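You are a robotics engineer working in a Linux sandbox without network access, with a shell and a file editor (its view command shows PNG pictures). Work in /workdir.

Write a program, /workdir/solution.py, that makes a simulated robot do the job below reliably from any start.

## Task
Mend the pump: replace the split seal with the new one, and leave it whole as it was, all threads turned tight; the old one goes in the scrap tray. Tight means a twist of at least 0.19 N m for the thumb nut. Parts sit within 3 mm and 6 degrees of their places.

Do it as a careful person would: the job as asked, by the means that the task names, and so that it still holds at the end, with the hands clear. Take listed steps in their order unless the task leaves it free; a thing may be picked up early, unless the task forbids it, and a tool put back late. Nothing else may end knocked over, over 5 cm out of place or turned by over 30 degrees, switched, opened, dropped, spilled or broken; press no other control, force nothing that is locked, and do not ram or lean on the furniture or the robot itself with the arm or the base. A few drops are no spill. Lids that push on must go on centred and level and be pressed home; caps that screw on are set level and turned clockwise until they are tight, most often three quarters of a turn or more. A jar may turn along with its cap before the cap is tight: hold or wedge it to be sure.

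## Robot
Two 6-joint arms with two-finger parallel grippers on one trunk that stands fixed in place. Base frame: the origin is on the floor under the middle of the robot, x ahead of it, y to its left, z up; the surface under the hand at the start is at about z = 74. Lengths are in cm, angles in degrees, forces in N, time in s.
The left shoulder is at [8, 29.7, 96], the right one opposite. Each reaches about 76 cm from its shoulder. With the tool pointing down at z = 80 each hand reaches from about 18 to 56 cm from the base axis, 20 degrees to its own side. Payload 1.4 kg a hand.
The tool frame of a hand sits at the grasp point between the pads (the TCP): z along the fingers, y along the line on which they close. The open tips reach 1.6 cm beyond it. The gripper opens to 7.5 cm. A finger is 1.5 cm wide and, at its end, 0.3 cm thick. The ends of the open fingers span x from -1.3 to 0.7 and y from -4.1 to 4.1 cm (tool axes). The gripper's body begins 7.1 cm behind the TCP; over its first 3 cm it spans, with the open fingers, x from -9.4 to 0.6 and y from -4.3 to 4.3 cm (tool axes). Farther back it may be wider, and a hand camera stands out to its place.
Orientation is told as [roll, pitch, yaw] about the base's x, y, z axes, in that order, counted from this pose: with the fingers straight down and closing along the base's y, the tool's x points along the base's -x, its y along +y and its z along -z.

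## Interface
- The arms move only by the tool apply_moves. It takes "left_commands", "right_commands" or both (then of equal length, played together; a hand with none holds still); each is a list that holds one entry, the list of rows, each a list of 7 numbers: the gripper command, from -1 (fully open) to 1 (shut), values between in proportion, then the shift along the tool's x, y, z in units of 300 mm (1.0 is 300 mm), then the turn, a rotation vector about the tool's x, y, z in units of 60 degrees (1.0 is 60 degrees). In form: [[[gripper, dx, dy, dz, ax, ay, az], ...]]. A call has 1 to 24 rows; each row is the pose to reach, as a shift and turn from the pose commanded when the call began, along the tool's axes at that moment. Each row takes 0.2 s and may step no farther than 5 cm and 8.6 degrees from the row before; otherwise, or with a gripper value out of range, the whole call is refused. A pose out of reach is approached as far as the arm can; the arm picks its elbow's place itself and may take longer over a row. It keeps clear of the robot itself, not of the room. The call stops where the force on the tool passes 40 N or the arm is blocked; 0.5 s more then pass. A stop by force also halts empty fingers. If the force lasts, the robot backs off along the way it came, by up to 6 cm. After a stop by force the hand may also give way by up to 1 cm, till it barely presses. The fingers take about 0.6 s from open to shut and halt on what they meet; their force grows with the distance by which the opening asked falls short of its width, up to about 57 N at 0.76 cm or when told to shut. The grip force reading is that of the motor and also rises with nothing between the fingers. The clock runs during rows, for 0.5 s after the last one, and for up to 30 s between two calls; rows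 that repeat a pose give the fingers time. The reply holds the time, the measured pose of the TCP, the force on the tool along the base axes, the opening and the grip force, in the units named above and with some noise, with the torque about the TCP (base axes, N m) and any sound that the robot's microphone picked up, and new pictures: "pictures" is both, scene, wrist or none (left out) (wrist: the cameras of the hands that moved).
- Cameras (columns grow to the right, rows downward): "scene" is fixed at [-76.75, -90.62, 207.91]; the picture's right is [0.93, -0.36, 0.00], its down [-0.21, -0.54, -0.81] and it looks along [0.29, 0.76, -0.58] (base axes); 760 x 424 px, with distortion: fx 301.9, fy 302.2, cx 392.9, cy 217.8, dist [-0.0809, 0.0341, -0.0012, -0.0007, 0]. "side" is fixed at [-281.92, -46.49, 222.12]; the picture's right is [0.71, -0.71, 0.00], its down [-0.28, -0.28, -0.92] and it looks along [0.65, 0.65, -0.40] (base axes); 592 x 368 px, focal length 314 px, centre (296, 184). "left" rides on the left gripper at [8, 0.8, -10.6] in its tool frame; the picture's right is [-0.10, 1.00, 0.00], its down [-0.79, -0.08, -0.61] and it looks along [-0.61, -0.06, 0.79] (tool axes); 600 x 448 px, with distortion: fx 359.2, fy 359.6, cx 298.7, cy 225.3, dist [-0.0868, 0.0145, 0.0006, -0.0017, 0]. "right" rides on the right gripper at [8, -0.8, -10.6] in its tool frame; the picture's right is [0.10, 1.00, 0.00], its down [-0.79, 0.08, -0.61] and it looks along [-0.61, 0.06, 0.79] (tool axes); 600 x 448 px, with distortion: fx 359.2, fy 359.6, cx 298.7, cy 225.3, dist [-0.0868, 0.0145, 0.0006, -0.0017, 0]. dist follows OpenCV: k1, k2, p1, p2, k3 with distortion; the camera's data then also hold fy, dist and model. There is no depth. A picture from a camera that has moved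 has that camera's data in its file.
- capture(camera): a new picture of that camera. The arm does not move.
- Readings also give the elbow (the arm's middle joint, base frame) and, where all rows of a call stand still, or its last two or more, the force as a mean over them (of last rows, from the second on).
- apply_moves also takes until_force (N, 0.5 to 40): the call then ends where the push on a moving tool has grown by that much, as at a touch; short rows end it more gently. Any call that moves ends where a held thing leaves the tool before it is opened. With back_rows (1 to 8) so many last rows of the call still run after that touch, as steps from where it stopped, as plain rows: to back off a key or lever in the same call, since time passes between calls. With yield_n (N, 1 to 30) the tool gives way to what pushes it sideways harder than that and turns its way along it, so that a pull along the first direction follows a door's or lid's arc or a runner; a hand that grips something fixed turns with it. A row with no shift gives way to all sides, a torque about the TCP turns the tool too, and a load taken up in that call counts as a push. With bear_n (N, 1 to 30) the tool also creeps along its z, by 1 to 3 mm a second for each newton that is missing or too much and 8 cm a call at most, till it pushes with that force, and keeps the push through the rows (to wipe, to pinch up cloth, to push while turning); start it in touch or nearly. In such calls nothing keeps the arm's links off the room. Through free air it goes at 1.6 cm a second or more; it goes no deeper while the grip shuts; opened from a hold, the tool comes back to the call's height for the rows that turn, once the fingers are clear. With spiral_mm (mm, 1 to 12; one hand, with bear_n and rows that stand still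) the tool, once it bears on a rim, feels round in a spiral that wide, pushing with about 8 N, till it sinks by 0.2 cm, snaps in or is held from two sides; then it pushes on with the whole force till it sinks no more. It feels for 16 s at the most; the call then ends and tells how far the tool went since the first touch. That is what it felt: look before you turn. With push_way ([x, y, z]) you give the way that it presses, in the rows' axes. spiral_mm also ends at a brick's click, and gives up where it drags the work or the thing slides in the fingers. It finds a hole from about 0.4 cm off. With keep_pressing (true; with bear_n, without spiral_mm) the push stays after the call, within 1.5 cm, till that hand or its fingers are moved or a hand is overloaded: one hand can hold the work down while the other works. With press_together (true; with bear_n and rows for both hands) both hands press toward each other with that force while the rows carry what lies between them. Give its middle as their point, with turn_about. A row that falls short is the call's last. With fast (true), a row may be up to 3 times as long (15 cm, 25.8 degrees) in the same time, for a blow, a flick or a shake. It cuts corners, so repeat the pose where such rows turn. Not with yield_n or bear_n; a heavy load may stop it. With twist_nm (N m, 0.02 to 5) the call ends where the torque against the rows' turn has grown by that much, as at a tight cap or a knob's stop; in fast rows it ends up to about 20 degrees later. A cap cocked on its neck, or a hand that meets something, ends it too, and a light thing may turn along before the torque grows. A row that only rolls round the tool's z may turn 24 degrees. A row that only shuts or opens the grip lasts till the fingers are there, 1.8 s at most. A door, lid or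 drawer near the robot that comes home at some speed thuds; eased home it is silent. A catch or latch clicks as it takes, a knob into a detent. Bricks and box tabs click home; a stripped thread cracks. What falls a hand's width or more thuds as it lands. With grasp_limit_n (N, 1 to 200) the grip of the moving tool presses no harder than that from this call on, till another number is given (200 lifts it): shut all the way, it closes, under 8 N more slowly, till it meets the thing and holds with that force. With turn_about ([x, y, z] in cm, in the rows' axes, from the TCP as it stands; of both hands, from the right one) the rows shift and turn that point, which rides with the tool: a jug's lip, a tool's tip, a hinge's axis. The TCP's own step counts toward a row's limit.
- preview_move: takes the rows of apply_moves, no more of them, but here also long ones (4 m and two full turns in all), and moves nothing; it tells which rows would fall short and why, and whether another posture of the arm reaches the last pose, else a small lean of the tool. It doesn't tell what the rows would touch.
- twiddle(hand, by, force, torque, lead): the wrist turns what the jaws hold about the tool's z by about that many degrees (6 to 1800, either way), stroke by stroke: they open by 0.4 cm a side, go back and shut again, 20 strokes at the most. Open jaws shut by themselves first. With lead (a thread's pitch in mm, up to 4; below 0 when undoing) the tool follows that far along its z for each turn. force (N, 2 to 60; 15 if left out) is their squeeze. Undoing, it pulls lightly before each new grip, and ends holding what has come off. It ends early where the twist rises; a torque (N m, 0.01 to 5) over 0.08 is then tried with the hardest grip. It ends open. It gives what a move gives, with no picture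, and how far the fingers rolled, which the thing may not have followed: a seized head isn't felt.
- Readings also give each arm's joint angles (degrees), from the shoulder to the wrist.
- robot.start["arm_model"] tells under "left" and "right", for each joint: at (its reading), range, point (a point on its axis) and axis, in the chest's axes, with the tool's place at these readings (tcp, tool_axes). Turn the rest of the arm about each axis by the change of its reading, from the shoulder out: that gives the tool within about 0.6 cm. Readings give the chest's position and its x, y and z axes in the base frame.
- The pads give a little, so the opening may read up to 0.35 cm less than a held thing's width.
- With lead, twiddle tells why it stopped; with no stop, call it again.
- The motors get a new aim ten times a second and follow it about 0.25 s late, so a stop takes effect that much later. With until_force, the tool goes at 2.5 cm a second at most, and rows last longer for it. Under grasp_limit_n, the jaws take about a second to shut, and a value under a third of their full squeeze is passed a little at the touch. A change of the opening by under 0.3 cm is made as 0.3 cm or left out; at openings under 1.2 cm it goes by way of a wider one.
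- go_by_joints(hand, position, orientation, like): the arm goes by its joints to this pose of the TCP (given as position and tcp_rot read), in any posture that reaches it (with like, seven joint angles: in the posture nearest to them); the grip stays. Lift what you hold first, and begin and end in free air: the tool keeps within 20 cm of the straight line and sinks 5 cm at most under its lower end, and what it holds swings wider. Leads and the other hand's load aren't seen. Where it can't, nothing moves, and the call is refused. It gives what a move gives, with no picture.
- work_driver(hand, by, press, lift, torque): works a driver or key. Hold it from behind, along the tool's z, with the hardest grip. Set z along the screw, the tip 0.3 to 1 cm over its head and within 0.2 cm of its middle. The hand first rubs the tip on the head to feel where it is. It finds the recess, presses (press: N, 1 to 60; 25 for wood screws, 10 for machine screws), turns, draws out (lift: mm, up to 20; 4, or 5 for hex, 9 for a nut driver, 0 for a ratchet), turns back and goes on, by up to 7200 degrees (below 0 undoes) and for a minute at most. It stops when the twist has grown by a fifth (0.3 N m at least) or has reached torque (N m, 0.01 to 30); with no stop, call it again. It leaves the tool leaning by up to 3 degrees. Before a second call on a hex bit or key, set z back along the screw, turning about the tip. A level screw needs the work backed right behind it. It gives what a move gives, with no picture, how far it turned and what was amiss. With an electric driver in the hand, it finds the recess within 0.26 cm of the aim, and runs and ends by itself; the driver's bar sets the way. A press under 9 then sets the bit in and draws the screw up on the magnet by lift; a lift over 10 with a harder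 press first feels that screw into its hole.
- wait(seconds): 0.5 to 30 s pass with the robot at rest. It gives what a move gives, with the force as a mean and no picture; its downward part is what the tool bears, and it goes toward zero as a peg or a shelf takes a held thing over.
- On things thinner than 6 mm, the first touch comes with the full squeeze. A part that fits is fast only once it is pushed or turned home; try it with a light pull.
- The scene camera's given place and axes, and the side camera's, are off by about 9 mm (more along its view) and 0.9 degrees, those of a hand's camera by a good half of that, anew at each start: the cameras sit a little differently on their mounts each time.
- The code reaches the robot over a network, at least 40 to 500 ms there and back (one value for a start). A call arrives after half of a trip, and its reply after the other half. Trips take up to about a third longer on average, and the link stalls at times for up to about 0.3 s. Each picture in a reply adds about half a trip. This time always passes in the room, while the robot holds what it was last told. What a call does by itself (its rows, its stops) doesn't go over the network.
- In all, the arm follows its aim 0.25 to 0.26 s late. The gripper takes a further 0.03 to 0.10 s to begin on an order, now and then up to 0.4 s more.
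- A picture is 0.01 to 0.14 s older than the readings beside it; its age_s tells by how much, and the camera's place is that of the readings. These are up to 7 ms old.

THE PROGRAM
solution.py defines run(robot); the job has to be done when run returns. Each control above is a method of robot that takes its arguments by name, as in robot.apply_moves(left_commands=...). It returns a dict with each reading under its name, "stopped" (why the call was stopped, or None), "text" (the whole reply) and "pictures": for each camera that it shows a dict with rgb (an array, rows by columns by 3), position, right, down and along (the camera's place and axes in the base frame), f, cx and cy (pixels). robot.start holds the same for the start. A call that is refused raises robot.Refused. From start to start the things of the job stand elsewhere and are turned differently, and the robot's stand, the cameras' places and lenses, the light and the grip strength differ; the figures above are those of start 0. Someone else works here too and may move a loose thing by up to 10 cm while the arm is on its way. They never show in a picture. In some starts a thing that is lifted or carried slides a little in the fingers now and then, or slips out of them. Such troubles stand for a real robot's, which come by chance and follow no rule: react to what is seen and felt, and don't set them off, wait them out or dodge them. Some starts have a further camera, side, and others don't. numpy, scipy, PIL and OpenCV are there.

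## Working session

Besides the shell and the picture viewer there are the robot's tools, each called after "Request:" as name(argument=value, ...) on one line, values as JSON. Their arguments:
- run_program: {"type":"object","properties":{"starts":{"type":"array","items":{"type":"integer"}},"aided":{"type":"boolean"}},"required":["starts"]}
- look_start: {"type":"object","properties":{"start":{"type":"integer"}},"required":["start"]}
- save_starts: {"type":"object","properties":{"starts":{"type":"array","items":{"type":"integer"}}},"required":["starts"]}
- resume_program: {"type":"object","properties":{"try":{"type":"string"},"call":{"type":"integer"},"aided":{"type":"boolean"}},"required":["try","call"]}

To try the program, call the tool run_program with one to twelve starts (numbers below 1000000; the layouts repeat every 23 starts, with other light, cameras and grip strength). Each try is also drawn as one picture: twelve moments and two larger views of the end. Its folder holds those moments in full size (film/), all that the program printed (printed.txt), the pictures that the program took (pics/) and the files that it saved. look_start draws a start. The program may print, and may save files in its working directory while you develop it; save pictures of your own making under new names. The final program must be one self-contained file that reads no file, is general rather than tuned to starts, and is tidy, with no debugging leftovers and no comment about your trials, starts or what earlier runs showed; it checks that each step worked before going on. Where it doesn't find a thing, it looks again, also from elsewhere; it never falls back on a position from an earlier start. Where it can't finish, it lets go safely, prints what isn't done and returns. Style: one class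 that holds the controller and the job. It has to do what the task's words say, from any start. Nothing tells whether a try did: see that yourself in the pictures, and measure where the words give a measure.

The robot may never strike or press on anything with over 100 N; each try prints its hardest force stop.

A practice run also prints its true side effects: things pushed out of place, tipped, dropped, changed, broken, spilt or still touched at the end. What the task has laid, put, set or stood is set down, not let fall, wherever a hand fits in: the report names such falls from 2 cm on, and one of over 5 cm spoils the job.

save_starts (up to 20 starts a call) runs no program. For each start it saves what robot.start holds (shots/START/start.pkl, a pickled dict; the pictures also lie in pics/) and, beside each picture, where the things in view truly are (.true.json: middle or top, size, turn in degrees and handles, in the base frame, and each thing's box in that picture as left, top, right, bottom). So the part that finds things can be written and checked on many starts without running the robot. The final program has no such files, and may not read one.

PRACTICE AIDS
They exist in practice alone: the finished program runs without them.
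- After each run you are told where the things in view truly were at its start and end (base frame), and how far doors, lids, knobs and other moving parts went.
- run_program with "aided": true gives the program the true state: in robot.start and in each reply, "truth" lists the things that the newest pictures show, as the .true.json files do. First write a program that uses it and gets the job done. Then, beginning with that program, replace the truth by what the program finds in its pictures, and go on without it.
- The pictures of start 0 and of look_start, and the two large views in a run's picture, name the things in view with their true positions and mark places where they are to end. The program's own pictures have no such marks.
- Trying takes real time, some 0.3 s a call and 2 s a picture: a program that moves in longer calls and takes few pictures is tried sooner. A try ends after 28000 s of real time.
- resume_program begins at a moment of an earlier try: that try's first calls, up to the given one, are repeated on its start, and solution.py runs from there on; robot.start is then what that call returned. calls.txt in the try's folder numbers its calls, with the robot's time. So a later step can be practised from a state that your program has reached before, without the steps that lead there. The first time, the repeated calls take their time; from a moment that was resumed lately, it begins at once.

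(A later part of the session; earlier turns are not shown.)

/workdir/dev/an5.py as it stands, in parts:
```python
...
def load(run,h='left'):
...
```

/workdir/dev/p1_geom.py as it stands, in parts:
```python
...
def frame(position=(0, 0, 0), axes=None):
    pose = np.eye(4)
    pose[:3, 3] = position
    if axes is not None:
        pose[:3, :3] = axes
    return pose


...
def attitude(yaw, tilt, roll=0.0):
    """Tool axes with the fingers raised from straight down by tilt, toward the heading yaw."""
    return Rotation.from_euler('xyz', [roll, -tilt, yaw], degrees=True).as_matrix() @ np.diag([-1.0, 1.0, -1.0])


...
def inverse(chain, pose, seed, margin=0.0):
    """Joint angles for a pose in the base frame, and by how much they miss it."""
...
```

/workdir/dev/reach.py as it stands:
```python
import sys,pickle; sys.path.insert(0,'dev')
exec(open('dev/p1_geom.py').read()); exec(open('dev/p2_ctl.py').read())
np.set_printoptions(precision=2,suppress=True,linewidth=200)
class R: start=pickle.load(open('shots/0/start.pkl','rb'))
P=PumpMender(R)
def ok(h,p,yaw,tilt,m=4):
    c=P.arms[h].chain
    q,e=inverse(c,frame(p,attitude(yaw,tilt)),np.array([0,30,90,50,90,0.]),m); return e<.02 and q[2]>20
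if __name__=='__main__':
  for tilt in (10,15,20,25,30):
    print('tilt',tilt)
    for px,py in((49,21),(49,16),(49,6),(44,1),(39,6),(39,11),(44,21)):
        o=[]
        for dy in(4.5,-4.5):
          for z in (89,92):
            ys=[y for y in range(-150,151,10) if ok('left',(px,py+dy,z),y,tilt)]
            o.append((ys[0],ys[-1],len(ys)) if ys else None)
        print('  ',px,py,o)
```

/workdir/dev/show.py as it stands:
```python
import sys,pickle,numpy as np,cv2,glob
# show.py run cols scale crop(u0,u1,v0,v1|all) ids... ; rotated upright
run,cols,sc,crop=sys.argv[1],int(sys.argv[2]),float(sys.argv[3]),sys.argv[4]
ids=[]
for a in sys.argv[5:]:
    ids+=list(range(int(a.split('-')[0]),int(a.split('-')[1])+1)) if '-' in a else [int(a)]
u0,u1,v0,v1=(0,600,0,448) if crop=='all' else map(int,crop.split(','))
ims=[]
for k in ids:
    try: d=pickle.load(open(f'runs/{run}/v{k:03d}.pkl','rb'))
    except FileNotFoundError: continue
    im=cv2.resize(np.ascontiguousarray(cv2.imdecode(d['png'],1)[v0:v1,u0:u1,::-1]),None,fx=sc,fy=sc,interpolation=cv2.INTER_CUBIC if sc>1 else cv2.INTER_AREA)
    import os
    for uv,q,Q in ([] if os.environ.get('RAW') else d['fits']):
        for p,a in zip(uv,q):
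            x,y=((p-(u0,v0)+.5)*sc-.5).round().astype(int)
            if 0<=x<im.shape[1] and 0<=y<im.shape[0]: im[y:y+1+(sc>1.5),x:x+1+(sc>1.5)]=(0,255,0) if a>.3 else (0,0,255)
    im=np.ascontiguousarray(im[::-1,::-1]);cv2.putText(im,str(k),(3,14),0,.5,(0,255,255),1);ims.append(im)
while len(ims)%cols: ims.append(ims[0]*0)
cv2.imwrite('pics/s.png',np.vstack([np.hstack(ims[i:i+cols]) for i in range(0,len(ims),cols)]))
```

Request:
resume_program(try="012_start0", call=112, aided=true)

```text
start 0: the program ran to its end; ended at 252 s after 26 calls; force stops 0; side effects: pmp worn is still touched; pmp block is still touched; picture: runs/013_start0/film.png
truly, at the start (base frame, cm): new seal middle [52.9, 2.8, 75.3], turned 132.0 degrees; pump cylinder middle [49.0, 16.0, 82.2], turned -90.0 degrees; pump piston middle [49.0, 16.0, 85.0], turned -90.0 degrees; stroke spacer middle [49.0, 16.0, 82.2], turned -90.0 degrees; guide bush middle [49.0, 16.0, 86.0], turned -90.0 degrees; pump yoke middle [49.0, 16.0, 86.9], turned -90.0 degrees; thumb nut middle [49.0, 20.5, 88.2], turned -90.0 degrees; split seal middle [49.0, 16.0, 78.5], turned -90.0 degrees; scrap tray top [58.0, -10.5, 75.2], turned -90.0 degrees; orange cloth middle [44.4, -32.3, 76.5], its own corners [[53.0, -29.8, 74.5], [51.2, -36.8, 74.5], [47.8, -36.5, 75.0], [38.3, -24.0, 74.5]], 26% lying open; cloth tray middle [46.0, -32.5, 75.2], turned -90.0 degrees; scrap tray middle [58.0, -10.5, 76.2], turned -90.0 degrees; valve block middle [49.0, 16.0, 81.8], turned -90.0 degrees; service board middle [49.0, 16.0, 74.4], turned -90.0 degrees
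truly, at the end (base frame, cm): new seal middle [52.9, 2.8, 75.3], turned 132.0 degrees; pump cylinder middle [50.4, 40.8, 78.0], turned -89.0 degrees; pump yoke middle [50.4, 40.7, 82.7], turned -88.0 degrees; split seal middle [43.4, 16.3, 80.2], turned -88.0 degrees; scrap tray top [58.0, -10.5, 75.2], turned -90.0 degrees; valve block middle [44.0, 16.4, 82.4], turned -89.0 degrees; service board middle [49.0, 16.0, 74.4], turned -90.0 degrees; orange cloth middle [44.4, -32.3, 76.5], its own corners [[53.0, -29.8, 74.5], [51.2, -36.8, 74.5], [47.8, -36.5, 75.0], [38.3, -24.0, 74.5]], 26% lying open; cloth tray middle [46.0, -32.5, 75.2], turned -90.0 degrees; scrap tray middle [58.0, -10.5, 76.2], turned -90.0 degrees; pump leaflet middle [76.4, 16.3, 87.3], turned -90.0 degrees; pink mailer front wall middle [45.0, 23.7, 50.1], turned to 0.0 degrees (shut 90.0, open 0.0)
truly, parts that move: pink mailer front wall turns from 90 (shut) to 0 (open) degrees: 0 at the start, 0 to 0 on the way, 0 at the end
 0.02 0.02 0.19 0.31 0.3 ]
miss [-1.29  0.23 -1.38  0.84  3.17 -0.33]
at [ 0.62 -0.23  6.17] yaw 1.1 tilt 41.2 roll -1.1 w 6.02 0.1 F [-2.7, 0.0, 7.5] T [0.24, -0.35, 0.14] sl [ 0.05  1.93  1.09  1.02 -1.08  0.26] t 235.3
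shut 4 [ 0.63 -0.17  6.05] yaw 0.9 tilt 41.3 roll -0.9 w 5.1 5.5 F [-3.7, -0.3, 3.7] T [0.23, -0.38, 0.07] sl [ 0.05  0.64  0.47  0.59 -0.51  0.39] t 237.7
  v52 reg False q 0.15 n 563 step [-0.13  0.05 -0.13  0.02 -0.2   0.02] sd [0.04 0.02 0.02 0.19 0.31 0.31]
shut 10 [ 0.63 -0.17  6.05] yaw 0.9 tilt 41.2 roll -0.9 w 5.1 6.3 F [-3.2, 0.8, 4.5] T [0.12, -0.39, 0.03] sl [ 0.05  0.64  0.47  0.59 -0.51  0.39] t 240.1
  v53 reg False q 0.15 n 563 step [-0.13  0.04 -0.14 -0.03 -0.15  0.04] sd [0.04 0.02 0.02 0.19 0.31 0.31]
shut 30 [ 0.63 -0.16  6.05] yaw 0.9 tilt 41.2 roll -0.9 w 5.1 27.6 F [-4.7, 1.3, 3.1] T [0.08, -0.42, 0.03] sl [ 0.06  0.64  0.43  0.6  -0.51  0.4 ] t 242.5
  v54 reg False q 0.14 n 564 step [-0.13  0.04 -0.14 -0.01 -0.15  0.03] sd [0.04 0.02 0.02 0.19 0.32 0.31]
== checkpoint gripped call 129 t 242.5
pull 3 [ 0.8  -0.1   6.24] yaw 1.0 tilt 41.6 roll -0.7 w 5.1 28.0 F [-5.0, 1.6, -3.2] T [-0.02, -0.32, 0.01] sl [ 0.1  -1.78 -1.19 -2.65  0.64  0.44] t 243.8
pull 6 [ 0.82 -0.16  6.35] yaw 1.0 tilt 41.7 roll -0.7 w 5.1 27.9 F [-2.7, 1.8, -7.2] T [-0.11, -0.32, -0.1] sl [ 0.12 -2.63 -1.79 -5.02  0.95  0.4 ] t 244.8
pull 9 [ 0.91 -0.09  6.44] yaw 1.1 tilt 41.9 roll -0.7 w 5.1 27.6 F [-5.3, 0.8, -6.2] T [0.0, -0.2, -0.02] sl [-0.07 -3.5  -2.48 -7.15  0.87  0.39] t 245.7
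pull 12 [ 1.   -0.14  6.56] yaw 1.2 tilt 42.0 roll -0.9 w 5.1 27.9 F [-5.8, 1.1, -9.1] T [-0.01, -0.16, 0.03] sl [ 0.11 -4.4  -2.98 -9.5   0.71  0.46] t 246.7
pull 15 [ 1.1  -0.21  6.89] yaw 1.2 tilt 42.5 roll -0.9 w 5.1 27.6 F [-5.8, 0.9, -10.4] T [-0.05, 0.01, -0.04] sl [  0.16  -4.93  -3.68 -11.69   1.36   0.5 ] t 247.7
pull 18 [ 1.54 -0.08  7.63] yaw 2.0 tilt 43.6 roll -1.5 w 5.1 28.1 F [-4.3, 1.2, -10.2] T [0.0, 0.13, 0.02] sl [  0.25  -5.07  -4.31 -13.54   1.2    0.52] t 248.6
  v55 reg False q 0.10 n 385 step [-0.02  0.04 -0.11  0.09 -0.03 -0.1 ] sd [0.04 0.02 0.03 0.26 0.35 0.35]
     truth seal [-0.6  0.   5.4] y-90 t13
  v56 reg False q 0.13 n 503 step [ 0.08  0.08  0.09  0.28 -0.03 -0.08] sd [0.06 0.06 0.05 0.27 0.35 0.31]
     truth seal [-0.6 -0.1  5.4] y-88 t17
out [-5.96  0.16  7.41] yaw 2.8 tilt 38.6 roll -1.1 w 5.1 27.3 F [7.7, -1.7, -10.9] T [-0.19, -0.63, 0.06] sl [ 0.63 -0.96  0.49  0.74  0.21 -0.59] t 251.7
== checkpoint out call 138 t 251.7
```

```bash
cd /workdir; d=$(ls -d runs/*|tail -1); echo $d; cut -c1-200 $d/printed.txt | head -18; python3 dev/show.py $(basename $d) 3 0.7 all 48-56
```

```text
runs/013_start0
  v48 reg True q 0.53 n 690 step [ 0.14  0.14 -0.07  0.14 -0.03  0.15] sd [0.05 0.05 0.04 0.17 0.32 0.27]
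  v49 reg True q 0.55 n 606 step [-0.01 -0.09 -0.07  0.32 -0.21 -0.28] sd [0.03 0.03 0.02 0.16 0.25 0.21]
  v50 reg False q 0.15 n 583 step [-0.03 -0.04 -0.03  0.07  0.1   0.04] sd [0.04 0.02 0.03 0.23 0.32 0.32]
miss [-0.25 -0.04 -0.84  0.13  0.9  -0.08]
above [-0.42  0.04  7.22] yaw 0.2 tilt 38.9 roll -0.2 w 6.02 0.1 F [-7.2, 1.1, 5.5] T [0.06, -0.41, 0.1] sl [-0.18  1.45 -0.49  0.2  -0.71 -0.36] t 233.4
== checkpoint above call 118 t 233.4
  v51 reg False q 0.15 n 549 step [-0.07 -0.   -0.04 -0.17 -0.18  0.1 ] sd [0.04 0.02 0.02 0.19 0.31 0.3 ]
miss [-1.29  0.23 -1.38  0.84  3.17 -0.33]
at [ 0.62 -0.23  6.17] yaw 1.1 tilt 41.2 roll -1.1 w 6.02 0.1 F [-2.7, 0.0, 7.5] T [0.24, -0.35, 0.14] sl [ 0.05  1.93  1.09  1.02 -1.08  0.26] t 235.3
shut 4 [ 0.63 -0.17  6.05] yaw 0.9 tilt 41.3 roll -0.9 w 5.1 5.5 F [-3.7, -0.3, 3.7] T [0.23, -0.38, 0.07] sl [ 0.05  0.64  0.47  0.59 -0.51  0.39] t 237.7
  v52 reg False q 0.15 n 563 step [-0.13  0.05 -0.13  0.02 -0.2   0.02] sd [0.04 0.02 0.02 0.19 0.31 0.31]
shut 10 [ 0.63 -0.17  6.05] yaw 0.9 tilt 41.2 roll -0.9 w 5.1 6.3 F [-3.2, 0.8, 4.5] T [0.12, -0.39, 0.03] sl [ 0.05  0.64  0.47  0.59 -0.51  0.39] t 240.1
  v53 reg False q 0.15 n 563 step [-0.13  0.04 -0.14 -0.03 -0.15  0.04] sd [0.04 0.02 0.02 0.19 0.31 0.31]
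shut 30 [ 0.63 -0.16  6.05] yaw 0.9 tilt 41.2 roll -0.9 w 5.1 27.6 F [-4.7, 1.3, 3.1] T [0.08, -0.42, 0.03] sl [ 0.06  0.64  0.43  0.6  -0.51  0.4 ] t 242.5
  v54 reg False q 0.14 n 564 step [-0.13  0.04 -0.14 -0.01 -0.15  0.03] sd [0.04 0.02 0.02 0.19 0.32 0.31]
== checkpoint gripped call 129 t 242.5
pull 3 [ 0.8  -0.1   6.24] yaw 1.0 tilt 41.6 roll -0.7 w 5.1 28.0 F [-5.0, 1.6, -3.2] T [-0.02, -0.32, 0.01] sl [ 0.1  -1.78 -1.19 -2.65  0.64  0.44] t 243.8
pull 6 [ 0.82 -0.16  6.35] yaw 1.0 tilt 41.7 roll -0.7 w 5.1 27.9 F [-2.7, 1.8, -7.2] T [-0.11, -0.32, -0.1] sl [ 0.12 -2.63 -1.79 -5.02  0.95  0.4 ] t 244.8
```

View /workdir/pics/s.png

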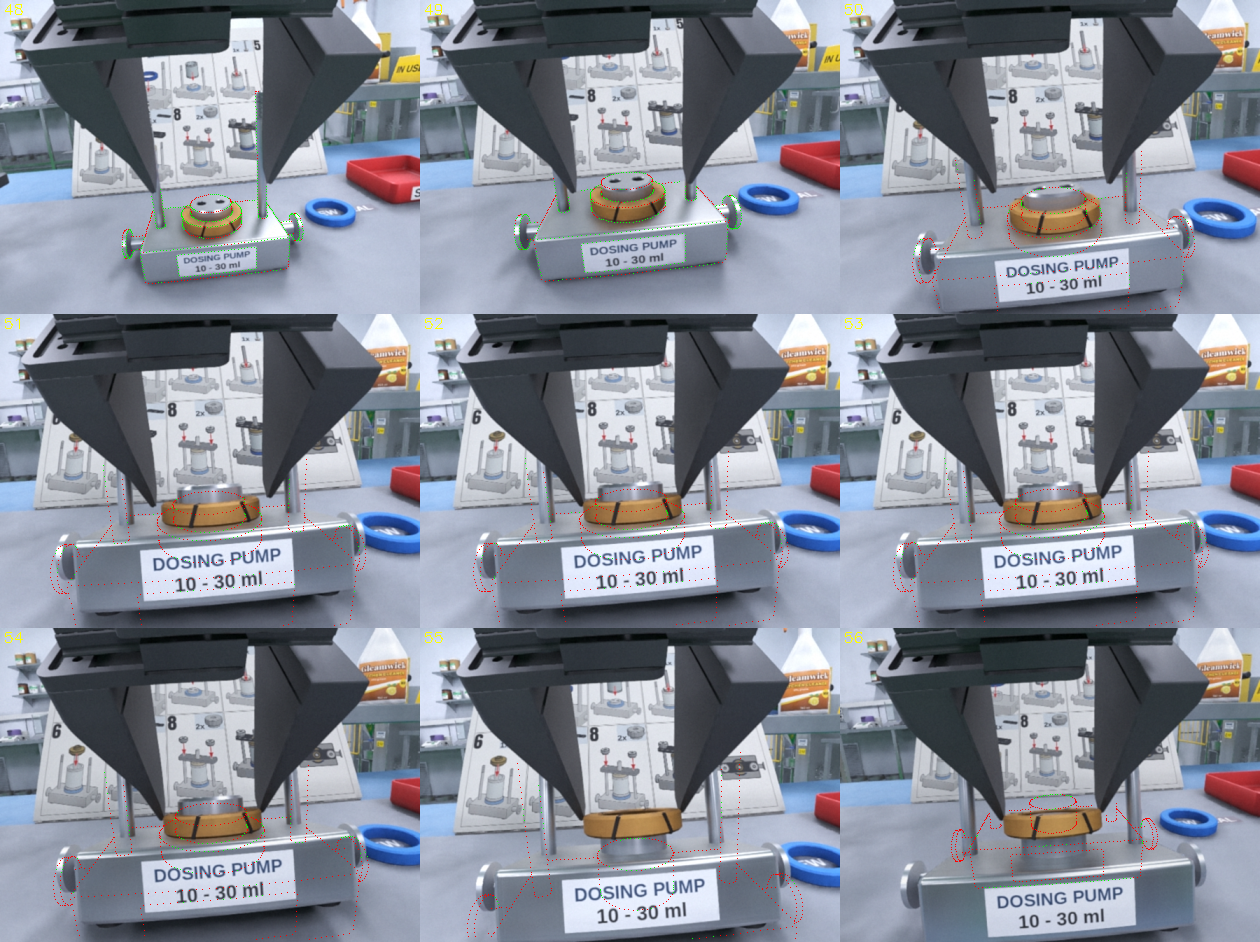

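```bash
cd /workdir; python3 - <<'E'
import pickle,glob,cv2,numpy as np
ims=[]
for f in sorted(glob.glob('runs/004_start0/snap_0*_g*.pkl')):
    r=pickle.load(open(f,'rb')); k=list(r['pictures'])[0]; print(f,k,r['left_position'],r['left_tcp_rot'],r['right_position'],r['right_tcp_rot'],r['left_gripper_width'],r['right_gripper_width'])
    ims.append(r['pictures'][k]['rgb'][::-1,::-1,::-1])
ims.append(ims[0]*0)
cv2.imwrite('pics/s.png',np.vstack([np.hstack(ims[:3]),np.hstack(ims[3:6])]))
E
```

```text
runs/004_start0/snap_008_g1.pkl right [30.28, 3.75, 92.09] [-1.0, -0.4, -0.3] [31.81, -8.01, 100.19] [1.0, -44.2, 78.8] 7.5 7.5
runs/004_start0/snap_009_g2.pkl right [30.26, 3.21, 92.13] [-0.6, -0.5, -19.6] [31.86, -8.01, 100.2] [0.8, -44.2, 79.1] 7.5 7.5
runs/004_start0/snap_010_g3.pkl right [29.95, 4.12, 93.37] [1.6, -1.0, 76.2] [31.85, -8.02, 100.19] [0.8, -44.2, 79.1] 7.5 7.5
runs/004_start0/snap_011_g4.pkl right [29.98, 6.04, 98.33] [1.7, -45.4, -90.5] [31.85, -8.03, 100.18] [0.8, -44.2, 79.0] 7.5 7.5
runs/004_start0/snap_012_g5.pkl right [29.97, 6.02, 98.4] [1.7, -45.4, -90.5] [31.85, -8.04, 100.17] [0.8, -44.2, 79.0] 2.04 7.5
```

View /workdir/pics/s.png

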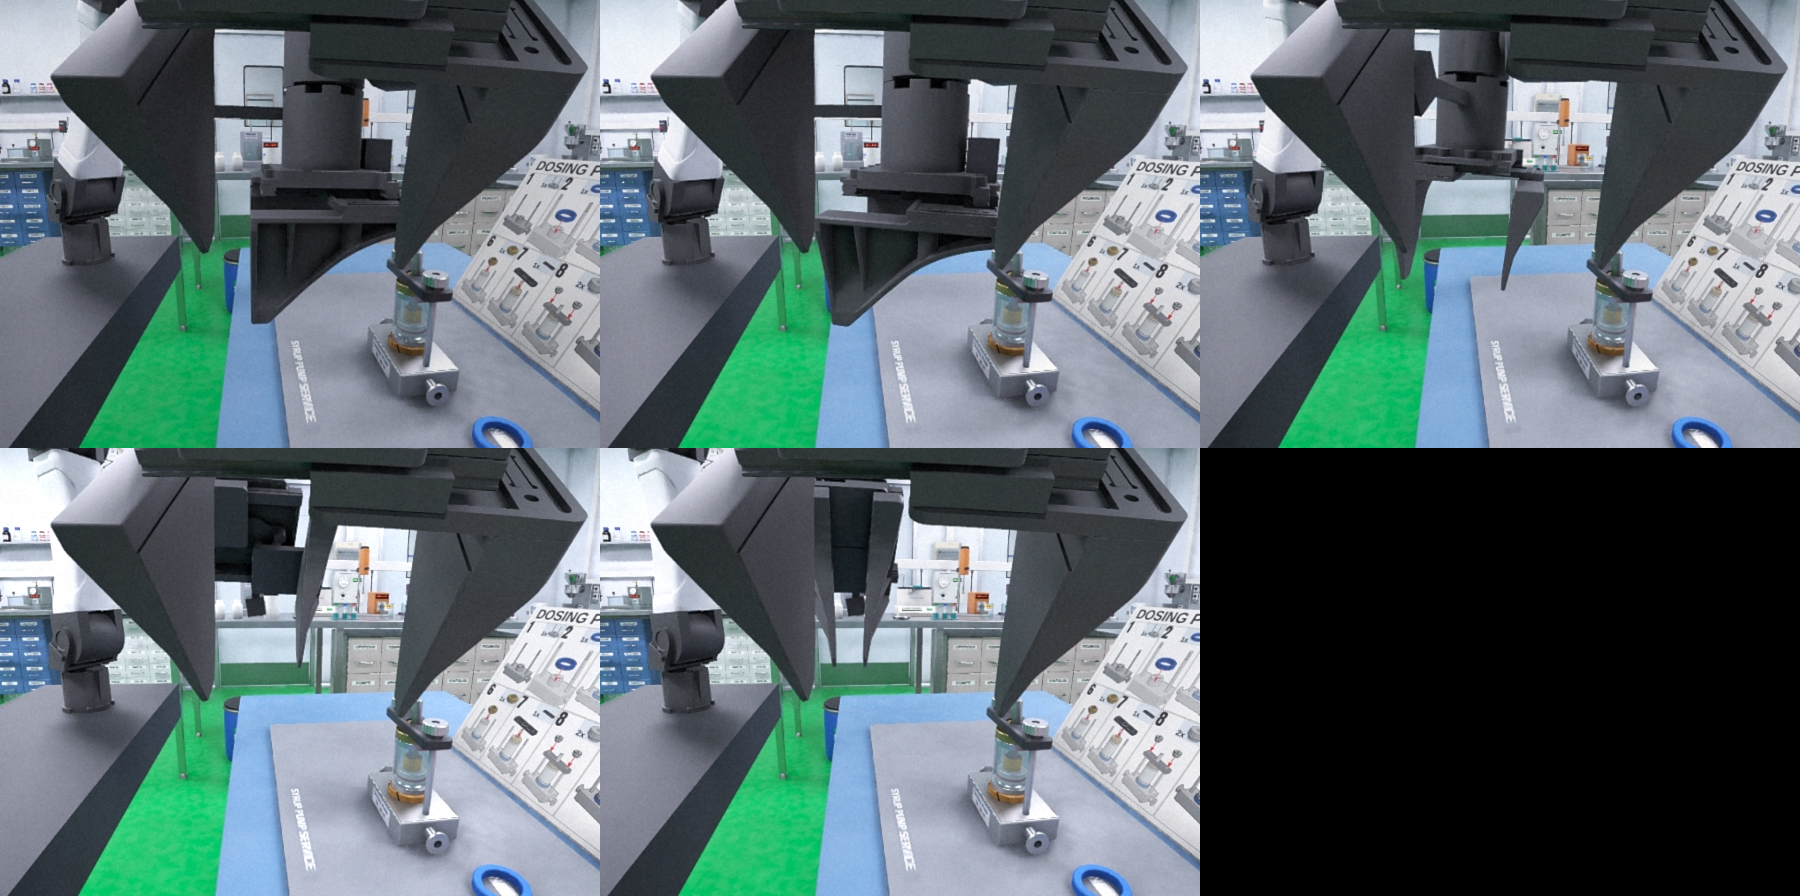

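```bash
cd /workdir; cat > dev/reach2.py <<'E'
exec(open('dev/reach.py').read().split('if __name__')[0])
import copy
def q4(h,p,yaw,tilt,roll=0):
    c=copy.copy(P.arms[h].chain); c.range=c.range.copy(); c.range[3]=(-120,130)
    q,e=inverse(c,frame(p,attitude(yaw,tilt,roll)),np.array([0,40,80,50,90,0.]),0); return q if e<.02 else None
f=lambda q:'   none   ' if q is None else '(%3.0f %3.0f %3.0f)'%tuple(q[1:4])
if __name__=='__main__':
  for px,py in((49,21),(49,16),(49,11),(49,6),(44,1),(44,6),(44,11),(39,6),(44,21)):
    print(px,py,'L',*[f(q4('left',(px+1.2,py,z),0,0)) for z in (79.6,82.5,86,90.5)],'R',*[f(q4('right',(px+1.2,py,z),0,0)) for z in (79.6,)],'| H',f(q4('left',(px-1.5,py,79.5),0,58)),f(q4('right',(px-1.5,py,79.5),0,58)))
  print(P.arms['left'].chain.range)
E
python3 dev/reach2.py
```

```text
49 21 L ( 60  57  63) ( 58  53  69) ( 57  47  76) ( 59  33  88) R    none    | H ( 29 141 -47)    none   
49 16 L ( 64  49  67) ( 62  45  72) ( 63  37  80)    none    R    none    | H ( 30 136 -42) ( 67  57  15)
49 11 L ( 71  35  74) ( 72  27  81)    none       none    R    none    | H ( 33 130 -36) ( 57  79   2)
49 6 L    none       none       none       none    R    none    | H ( 37 122 -29) ( 49  94  -9)
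44 1 L ( 72  32  75) ( 74  23  83)    none       none    R    none    | H ( 36 121 -23) ( 38 116 -19)
44 6 L ( 61  55  64) ( 59  51  70) ( 59  44  77) ( 62  28  90) R    none    | H ( 32 131 -32) ( 44 103 -10)
44 11 L ( 55  67  59) ( 53  64  64) ( 51  59  70) ( 51  49  80) R    none    | H ( 28 140 -40) ( 51  88   1)
39 6 L ( 50  76  54) ( 47  74  59) ( 45  69  66) ( 44  61  75) R ( 76  26  79) | H ( 27 139 -31) ( 40 110  -8)
44 21 L ( 47  80  52) ( 45  78  57) ( 43  73  64) ( 41  66  73) R    none    | H ( 24 153 -53) ( 76  38  31)
[[-148.  173.]
 [ -88.  118.]
 [   2.  175.]
 [ -88.   88.]
 [   2.  178.]
 [-118.  118.]]
```

```bash
cd /workdir; ls; ls dev runs; wc -l dev/*.py; cat dev/mk.sh
```

```text
__pycache__
dev
pics
runs
shots
solution.py
start0
dev:
an3.py
an3b.py
an4.py
an5.py
ba.py
base.py
e1.py
e10.py
e11.py
e2.py
e3.py
e4.py
e5.py
e6.py
e7.py
e8.py
e9.py
kin.py
mk.sh
ov.py
p1_geom.py
p2_ctl.py
p2_old.py
p3_job.py
p9_dev.py
poses0.pkl
reach.py
reach2.py
sheet.py
show.py
t_mount.py
vis.py
zoom.py

runs:
002_start0
003_start0
004_start0
005_start0
005_start7
006_start0
007_start0
008_start0
009_start0
010_start0
011_start0
011_start1
011_start3
011_start7
012_start0
013_start0
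   14 dev/an3.py
   18 dev/an3b.py
   19 dev/an4.py
   28 dev/an5.py
   76 dev/ba.py
   44 dev/base.py
   14 dev/e1.py
   28 dev/e10.py
   21 dev/e11.py
   24 dev/e2.py
   23 dev/e3.py
   20 dev/e4.py
   26 dev/e5.py
   20 dev/e6.py
   26 dev/e7.py
   31 dev/e8.py
   17 dev/e9.py
   33 dev/kin.py
    6 dev/ov.py
  359 dev/p1_geom.py
  253 dev/p2_ctl.py
  218 dev/p2_old.py
   29 dev/p3_job.py
   73 dev/p9_dev.py
   18 dev/reach.py
   10 dev/reach2.py
   17 dev/sheet.py
   20 dev/show.py
   16 dev/t_mount.py
  103 dev/vis.py
   13 dev/zoom.py
 1617 total
#!/bin/bash
# mk.sh experiment.py [state file]
cd /workdir
{ cat dev/p1_geom.py dev/p2_ctl.py; [ -f dev/p3_job.py ] && cat dev/p3_job.py; cat dev/p9_dev.py; [ -n "$2" ] && echo "STATE = '$(cat $2)'"; cat $1; } > solution.py
python3 -m py_compile solution.py
```

```bash
cd /workdir; cat dev/p1_geom.py
```

```text
"""Replaces the split seal of a dosing pump.

Lengths are in cm and angles in degrees. Poses are 4x4 matrices, and unless said otherwise they are
given in the bench frame: its origin lies on the service board under the pump's axis, z points up, y runs
along the yoke and x away from the robot.
"""
from types import SimpleNamespace as Record

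import cv2
import numpy as np
from numpy.linalg import inv, norm
from scipy.linalg import block_diag
from scipy.spatial.transform import Rotation


# ---------------------------------------------------------------- poses

def frame(position=(0, 0, 0), axes=None):
    pose = np.eye(4)
    pose[:3, 3] = position
    if axes is not None:
        pose[:3, :3] = axes
    return pose


def rot(vector):
    return Rotation.from_rotvec(vector, degrees=True).as_matrix()


def attitude(yaw, tilt, roll=0.0):
    """Tool axes with the fingers raised from straight down by tilt, toward the heading yaw."""
    return Rotation.from_euler('xyz', [roll, -tilt, yaw], degrees=True).as_matrix() @ np.diag([-1.0, 1.0, -1.0])


def carry(pose, points):
    return np.asarray(points) @ pose[:3, :3].T + pose[:3, 3]


def nudged(pose, step):
    """The pose shifted by step[:3] and turned about its own origin by step[3:]."""
    return frame(pose[:3, 3] + step[:3], rot(step[3:]) @ pose[:3, :3])


def gap(to, start):
    """The step that nudges start onto to."""
    turn = Rotation.from_matrix(to[:3, :3] @ start[:3, :3].T).as_rotvec(degrees=True)
    return np.r_[to[:3, 3] - start[:3, 3], turn]


def raised(pose, height):
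    return frame((0, 0, height)) @ pose


def spread(*sigmas):
    return np.diag(np.square(sigmas).astype(float))


# ---------------------------------------------------------------- arm kinematics

JOINTS = [0, 1, 3, 4, 5, 6]
STIFFNESS = np.array([1.4, 1.4, 1.4, 0.175, 0.175, 0.175])  # N m a degree


def forward(chain, angles):
    """The tool's pose and its Jacobian (cm and degrees a degree), in the base frame."""
    moved, axes, points = np.eye(4), [], []
    for axis, point, turn in zip(chain.axes, chain.points, Rotation.from_rotvec(
            chain.axes * (angles - chain.at)[:, None], degrees=True).as_matrix()):
        axes.append(moved[:3, :3] @ axis)
        points.append(carry(moved, point))
        moved = moved @ frame(point - turn @ point, turn)
    tool = moved @ chain.tool
    return tool, np.c_[np.radians(np.cross(axes, tool[:3, 3] - points)), axes].T


def dead_band(chain, angles):
    """How far each joint's command has to lead before it moves; the shoulder's grows with the arm's reach."""
    tool, _ = forward(chain, angles)
    reach = norm((carry(tool, (-4, 0, -14)) - chain.points[0])[:2])
    return np.array([0.22, max(0.35, 0.027 * reach - 0.25), 0.58, 0.6, 0.55, 0.4])


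def inverse(chain, pose, seed, margin=0.0):
    """Joint angles for a pose in the base frame, and by how much they miss it."""
    low, high = chain.range[:, 0] + margin, chain.range[:, 1] - margin
    angles, weight = np.clip(seed, low, high), np.array([1, 1, 1, 0.2, 0.2, 0.2])
    for _ in range(30):
        tool, jacobian = forward(chain, angles)
        miss = gap(pose, tool) * weight
        if norm(miss) < 0.002:
            break
        jacobian = jacobian * weight[:, None]
        step = np.linalg.solve(jacobian.T @ jacobian + 1e-4 * np.eye(6), jacobian.T @ miss)
        angles = np.clip(angles + step * min(1, 20 / np.abs(step).max()), low, high)
    return angles, norm(miss)


# ---------------------------------------------------------------- shapes

def prism(radius, low, high, half=(0, 0), hole=0.0, at=None, rims=(0, 1)):
    """An upright cylinder or, with half, a box whose corners are rounded; rims lists the ends that show."""
    return Record(radius=radius, ends=(low, high), half=np.array(half, float), hole=hole,
                  at=np.eye(4) if at is None else at, rims=rims)


def segment(start, end):
    """Edge samples along a line. A sample is a row of six: a point and the edge's direction there."""
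    start, way = np.array(start, float), np.subtract(end, start)
    count = max(2, round(norm(way) / 0.25))
    return np.c_[start + (np.arange(count)[:, None] + 0.5) / count * way, np.tile(way / norm(way), (count, 1))]


def polyline(points):
    return np.vstack([segment(a, b) for a, b in zip(points, points[1:])])


def circle(radius, height, half=(0, 0)):
    count = 4 * max(2, round(radius * 8))
    angle = (np.arange(count) + 0.5) * 2 * np.pi / count
    cos, sin = np.cos(angle), np.sin(angle)
    return np.c_[radius * cos + np.sign(cos) * half[0], radius * sin + np.sign(sin) * half[1],
                 np.full(count, height), -sin, cos, np.zeros(count)]


def outline(solid, eye):
    """The edge samples of a prism seen from eye: its rims and the two sides of its silhouette."""
    eye, (hx, hy), radius, edges = carry(inv(solid.at), eye)[:2], solid.half, solid.radius, []
    for height in (solid.ends[k] for k in solid.rims):
        if radius > 0.3:
            edges.append(circle(radius, height, solid.half))
        for side in (-1, 1) if hy else ():
            edges.append(segment((side * (hx + radius), -hy, height), (side * (hx + radius), hy, height)))
            edges.append(segment((-hx, side * (hy + radius), height), (hx, side * (hy + radius), height)))
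    if solid.hole:
        edges.append(circle(solid.hole, solid.ends[1]))
    corners = np.array([(hx, hy), (hx, -hy), (-hx, hy), (-hx, -hy)]) - eye
    distance = np.maximum(norm(corners, axis=1), radius + 0.01)
    for side in (-1, 1) if solid.ends[1] - solid.ends[0] > 0.2 else ():
        bearing = np.arctan2(corners[:, 1], corners[:, 0]) + side * np.arcsin(radius / distance)
        k = np.argmax(side * np.sin(bearing - np.arctan2(-eye[1], -eye[0])))
        x, y = eye + np.sqrt(distance[k] ** 2 - radius ** 2) * np.array([np.cos(bearing[k]), np.sin(bearing[k])])
        edges.append(segment((x, y, solid.ends[0]), (x, y, solid.ends[1])))
    return carry_edges(solid.at, np.vstack(edges))


def carry_edges(pose, edges):
    return np.c_[carry(pose, edges[:, :3]), edges[:, 3:] @ pose[:3, :3].T]


def placed(shape, pose):
    return [Record(**{**vars(solid), 'at': pose @ solid.at}) for solid in shape]


def hidden(points, eye, solid):
    """Which of the points the prism hides from eye."""
    into = inv(solid.at)
    start = carry(into, points)
    ray = carry(into, eye) - start + 1e-9
    half = solid.half + solid.radius * (0.7 if solid.half[1] else 1) - 0.02
    a, b = (np.r_[-half, solid.ends[0] + 0.02] - start) / ray, (np.r_[half, solid.ends[1] - 0.02] - start) / ray
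    enter, leave = np.maximum(np.minimum(a, b).max(1), 0), np.minimum(np.maximum(a, b).min(1), 1)
    if solid.half[1]:
        return enter < leave
    nearest = -(start[:, :2] * ray[:, :2]).sum(1) / (ray[:, :2] ** 2).sum(1)
    nearest = np.clip(nearest, enter, np.maximum(enter, leave))
    return (enter < leave) & (norm(start[:, :2] + nearest[:, None] * ray[:, :2], axis=1) < solid.radius - 0.02)


def seen_edges(shape, eye, others=()):
    edges = np.vstack([outline(solid, eye) for solid in shape])
    for solid in [*shape, *others]:
        edges = edges[~hidden(edges[:, :3], eye, solid)]
    return edges


STUD_Y, STUD_TOP = 4.5, 14.0
BLOCK = [prism(0.1, 0.3, 3.18, (3.46, 5.56)), prism(1.75, 3.2, 5.0),
         prism(0.01, -0.03, 0.0, (1.0, 3.0), at=frame((-3.61, 0, 1.7), rot((0, -90, 0))), rims=(1,))]
for _side in (-1, 1):
    _port = frame((0, 0, 1.75), rot((-90 * _side, 0, 0)))
    BLOCK += [prism(0.39, 3.2, STUD_TOP, at=frame((0, _side * STUD_Y, 0))),
              prism(0.58, 5.7, 7.45, at=_port, rims=()), prism(1.22, 7.45, 7.78, at=_port)]
SEAL = [prism(2.58, 0, 1.0, hole=1.8)]
CYLINDER = [prism(2.29, 0, 6.4, hole=1.8)]
PISTON = [prism(1.74, 0, 1.6), prism(1.1, 1.6, 3.2), prism(0.59, 3.2, 10.3, rims=(1,))]
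BUSH = [prism(2.28, 0.6, 1.6), prism(1.05, 1.6, 2.4, rims=())]
YOKE = [prism(0.8, 0, 1.0, (0.87, 5.1), hole=1.17)]
NUT = [prism(0.9, 0, 0.5, rims=(0,)), prism(1.34, 0.55, 1.55, hole=0.45)]

# The two edges of a finger that show against the background, in the tool frame with the jaws shut.
FINGER_INNER = np.array([(0.55, 0.02, 1.58), (-0.35, 0.02, 1.58), (-0.95, 0.02, 1.12), (-1.49, 0.03, 0.57),
                         (-2.41, 0.06, -0.55), (-3.35, 0.115, -1.66), (-4.6, 0.2, -3.0)])
FINGER_OUTER = np.array([(0.62, 0.3, 1.42), (0.62, 0.54, 0.11), (0.62, 0.72, -0.92), (0.62, 0.9, -1.47),
                         (0.62, 1.28, -2.38), (0.62, 1.76, -3.53), (0.62, 2.18, -4.51), (0.55, 2.41, -5.04)])
FINGER_ROOT = np.array([(0.45, 2.55, -5.5), (0.5, 2.6, -7.5), (0.5, 0, -8), (-7, 0, -5.5)])


def fingers(points, width):
    return [(points + (0, width / 2, 0)) * (1, side, 1) for side in (-1, 1)]


# ---------------------------------------------------------------- pictures

# Hue, its tolerance and the least saturation, on OpenCV's scales.
COLOURS = {'orange': (15, 10, 80), 'blue': (109, 10, 165), 'red': (177, 8, 120)}


def picture_pose(picture):
    axes = Rotation.from_matrix(np.c_[picture['right'], picture['down'], picture['along']])
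    return frame(picture['position'], axes.as_matrix())


def make_view(picture):
    """A picture with its lens and its colour gradients; free marks the pixels that may be used."""
    smooth = cv2.GaussianBlur(24 * np.sqrt(picture['rgb'].astype(np.float32) + 20), (0, 0), 0.9)
    free = np.zeros(smooth.shape[:2], np.float32)
    free[3:-3, 3:-3] = 1
    return Record(rgb=picture['rgb'], focal=np.array([picture['f'], picture.get('fy', picture['f'])]),
                  centre=np.array([picture['cx'], picture['cy']]), dist=picture.get('dist', np.zeros(5)), free=free,
                  du=cv2.Sobel(smooth, -1, 1, 0) / 8, dv=cv2.Sobel(smooth, -1, 0, 1) / 8)


def project(view, points):
    """Pixels of points given in the camera's frame."""
    x, y = np.moveaxis(np.clip(points[..., :2] / np.maximum(points[..., 2:], 0.5), -1.4, 1.4), -1, 0)
    k1, k2, p1, p2, k3 = view.dist
    r = x * x + y * y
    gain = 1 + r * (k1 + r * (k2 + r * k3))
    bent = [x * gain + 2 * p1 * x * y + p2 * (r + 2 * x * x), y * gain + p1 * (r + 2 * y * y) + 2 * p2 * x * y]
    return np.stack(bent, -1) * view.focal + view.centre


def sample(image, pixels):
    pixels = pixels.astype(np.float32)
    return cv2.remap(image, pixels[..., 0], pixels[..., 1], cv2.INTER_LINEAR)


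def project_edges(view, pose, edges):
    """The pixels of edge samples and the edges' normals there."""
    pixels = project(view, carry(pose, edges[:, :3]))
    along = project(view, carry(pose, edges[:, :3] + 0.01 * edges[:, 3:])) - pixels
    return pixels, along[:, ::-1] * (-1, 1) / (norm(along, axis=1)[:, None] + 1e-9)


def edge_strength(view, pixels, normals):
    """The contrast across each edge (rows) at each of the pixels tried for it (columns)."""
    du, dv = sample(view.du, pixels), sample(view.dv, pixels)
    nu, nv = normals.astype(np.float32).T[:, :, None, None]
    return np.sqrt(np.maximum(((du * nu + dv * nv) ** 2 - 2 * (du * nv - dv * nu) ** 2).mean(-1), 0))


def match_edges(view, pixels, normals, blur):
    """For each sample the offset along its normal to the edges nearby, its weight, and how well it matches."""
    steps = np.arange(-3 * blur - 1, 3 * blur + 1.01, 0.5)
    strength = edge_strength(view, pixels[:, None] + steps[:, None] * normals[:, None], normals)
    before, here, after = strength[:, :-2], strength[:, 1:-1], strength[:, 2:]
    peak = (here > before) & (here >= after)
    offset = steps[1:-1] + peak * 0.25 * (before - after) / np.minimum(before - 2 * here + after, -1e-6)
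    votes = peak * here ** 2 / (here ** 2 + 16) * np.exp(-0.5 * (offset / blur) ** 2)
    total = votes.sum(1)
    weight = np.minimum(total, 1) * total / (total + 0.15)
    return (votes * offset).sum(1) / (total + 1e-9), weight, votes.max(1)


def fit_edges(view, edges_from, place, prior, tries=3):
    """Fits a model to a picture.

    place(step) is the model's pose in the camera's frame, for a step of six with the covariance prior, and
    edges_from(eye) gives its edge samples. Returns the step, its covariance and the share of edges found.
    """
    def linearise(step):
        pose = place(step)
        edges = edges_from(inv(pose)[:3, 3])
        if len(edges):
            edges = edges[sample(view.free, project(view, carry(pose, edges[None, :, :3])))[0] > 0.99]
        if len(edges) < 12:
            return edges, None
        pixels = project(view, carry(pose, edges[:, :3]))
        moved = [project(view, carry(place(step + 0.01 * unit), edges[:, :3])) for unit in np.eye(6)]
        return edges, 100 * (np.stack(moved, -1) - pixels[..., None])

    def refine(step):
        for blur in (3.0, 2.0, 1.4, 1.0):
            if blur > 1.2 * reach and blur > 1.5:
                continue
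            edges, flow = linearise(step)
            if flow is None:
                return nothing
            for _ in range(3):
                pixels, normals = project_edges(view, place(step), edges)
                offset, weight, quality = match_edges(view, pixels, normals, blur)
                slope = np.einsum('ij,ijk->ik', normals, flow)
                weight = weight / (blur ** 2 * (1 + len(edges) / 150))
                cov = inv(slope.T @ (slope * weight[:, None]) + stiffness)
                step = step + cov @ (slope.T @ (weight * offset) - stiffness @ step)
        merit = quality.mean() - 0.15 * (step @ stiffness @ step) / np.sqrt(len(edges))
        return Record(step=step, cov=cov, quality=quality.mean(), merit=merit, count=len(edges))

    stiffness, nothing = inv(prior), Record(step=np.zeros(6), cov=prior, quality=0.0, merit=-1.0, count=0)
    edges, flow = linearise(np.zeros(6))
    if flow is None:
        return nothing
    flow = flow.mean(0)
    scatter = flow @ prior @ flow.T + 0.5 * np.eye(2)
    reach = min(np.sqrt(scatter.diagonal().max()), 16)
    steps = np.arange(-3 * reach, 3 * reach + 1, 1.5)
    shifts = np.stack(np.meshgrid(steps, steps), -1).reshape(-1, 2)
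    pixels, normals = project_edges(view, place(np.zeros(6)), edges[::1 + len(edges) // 400])
    strength = edge_strength(view, pixels[:, None] + shifts, normals) ** 2
    score = cv2.GaussianBlur((strength / (strength + 25)).mean(0).reshape(len(steps), -1), (0, 0), 0.8)
    score -= 0.003 * np.einsum('ij,jk,ik->i', shifts, inv(scatter), shifts).reshape(score.shape)
    peaks = np.flatnonzero(score >= cv2.dilate(score, np.ones((3, 3))))
    starts = shifts[peaks[np.argsort(-score.ravel()[peaks])[:tries]]] @ (prior @ flow.T @ inv(scatter)).T
    return max(map(refine, [np.zeros(6), *starts]), key=lambda fit: fit.merit)


def fit_mount(view, mount, width):
    """The camera's true pose in the tool frame, from the fingers that it shows, and the share of edges found."""
    edges = np.vstack([polyline(line) for edge in (FINGER_INNER, FINGER_OUTER) for line in fingers(edge, width)])
    fits = []
    for depth in (0, -0.6, 0.6, -1.2, 1.2):
        guess = mount @ frame((0, 0, depth))
        fit = fit_edges(view, lambda eye: edges, lambda step: inv(nudged(guess, step)), spread(*[0.45] * 6))
        fits.append((nudged(guess, fit.step), fit.quality))
    return max(fits, key=lambda fit: fit[1])


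def mask_hand(view, mount, width):
    hand = np.zeros(view.free.shape, np.uint8)
    for finger in fingers(np.vstack([FINGER_INNER[::-1], FINGER_OUTER, FINGER_ROOT]), width):
        cv2.fillPoly(hand, [project(view, carry(inv(mount), finger)).round().astype(np.int32)], 1)
    body = project(view, carry(inv(mount), [(0.7, y, -6.2) for y in (-8, -4, 0, 4, 8)]))
    cv2.fillPoly(hand, [np.vstack([body, body[::-1] + (0, 999)]).round().astype(np.int32)], 1)
    view.free[cv2.dilate(hand, np.ones((9, 9), np.uint8)) > 0] = 0


def rays(view, pixels):
    """Directions in the camera's frame for pixels."""
    flat = cv2.undistortPoints(np.reshape((pixels - view.centre) / view.focal, (-1, 1, 2)), np.eye(3), view.dist)
    return np.c_[flat[:, 0], np.ones(len(flat))]


def on_level(view, pixels, height):
    """Where the rays through pixels meet a level plane."""
    ways = rays(view, pixels) @ view.pose[:3, :3].T
    return view.pose[:3, 3] + ways * ((height - view.pose[2, 3]) / np.minimum(ways[:, 2:], -0.05))


def colour_mask(view, colour):
    hue, saturation, value = cv2.split(cv2.cvtColor(cv2.GaussianBlur(view.rgb, (0, 0), 1), cv2.COLOR_RGB2HSV))
    middle, width, least = COLOURS[colour]
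    return (np.abs((hue.astype(int) - middle + 90) % 180 - 90) <= width) & (saturation >= least) & (value > 35)


def blobs(view, colour, least=20):
    """The pixels of each patch of a colour."""
    count, labels = cv2.connectedComponents((colour_mask(view, colour) & (view.free > 0)).astype(np.uint8))
    sizes = np.bincount(labels.ravel(), minlength=count)
    return [np.argwhere(labels == k)[:, ::-1].astype(float) for k in range(1, count) if sizes[k] >= least]
```

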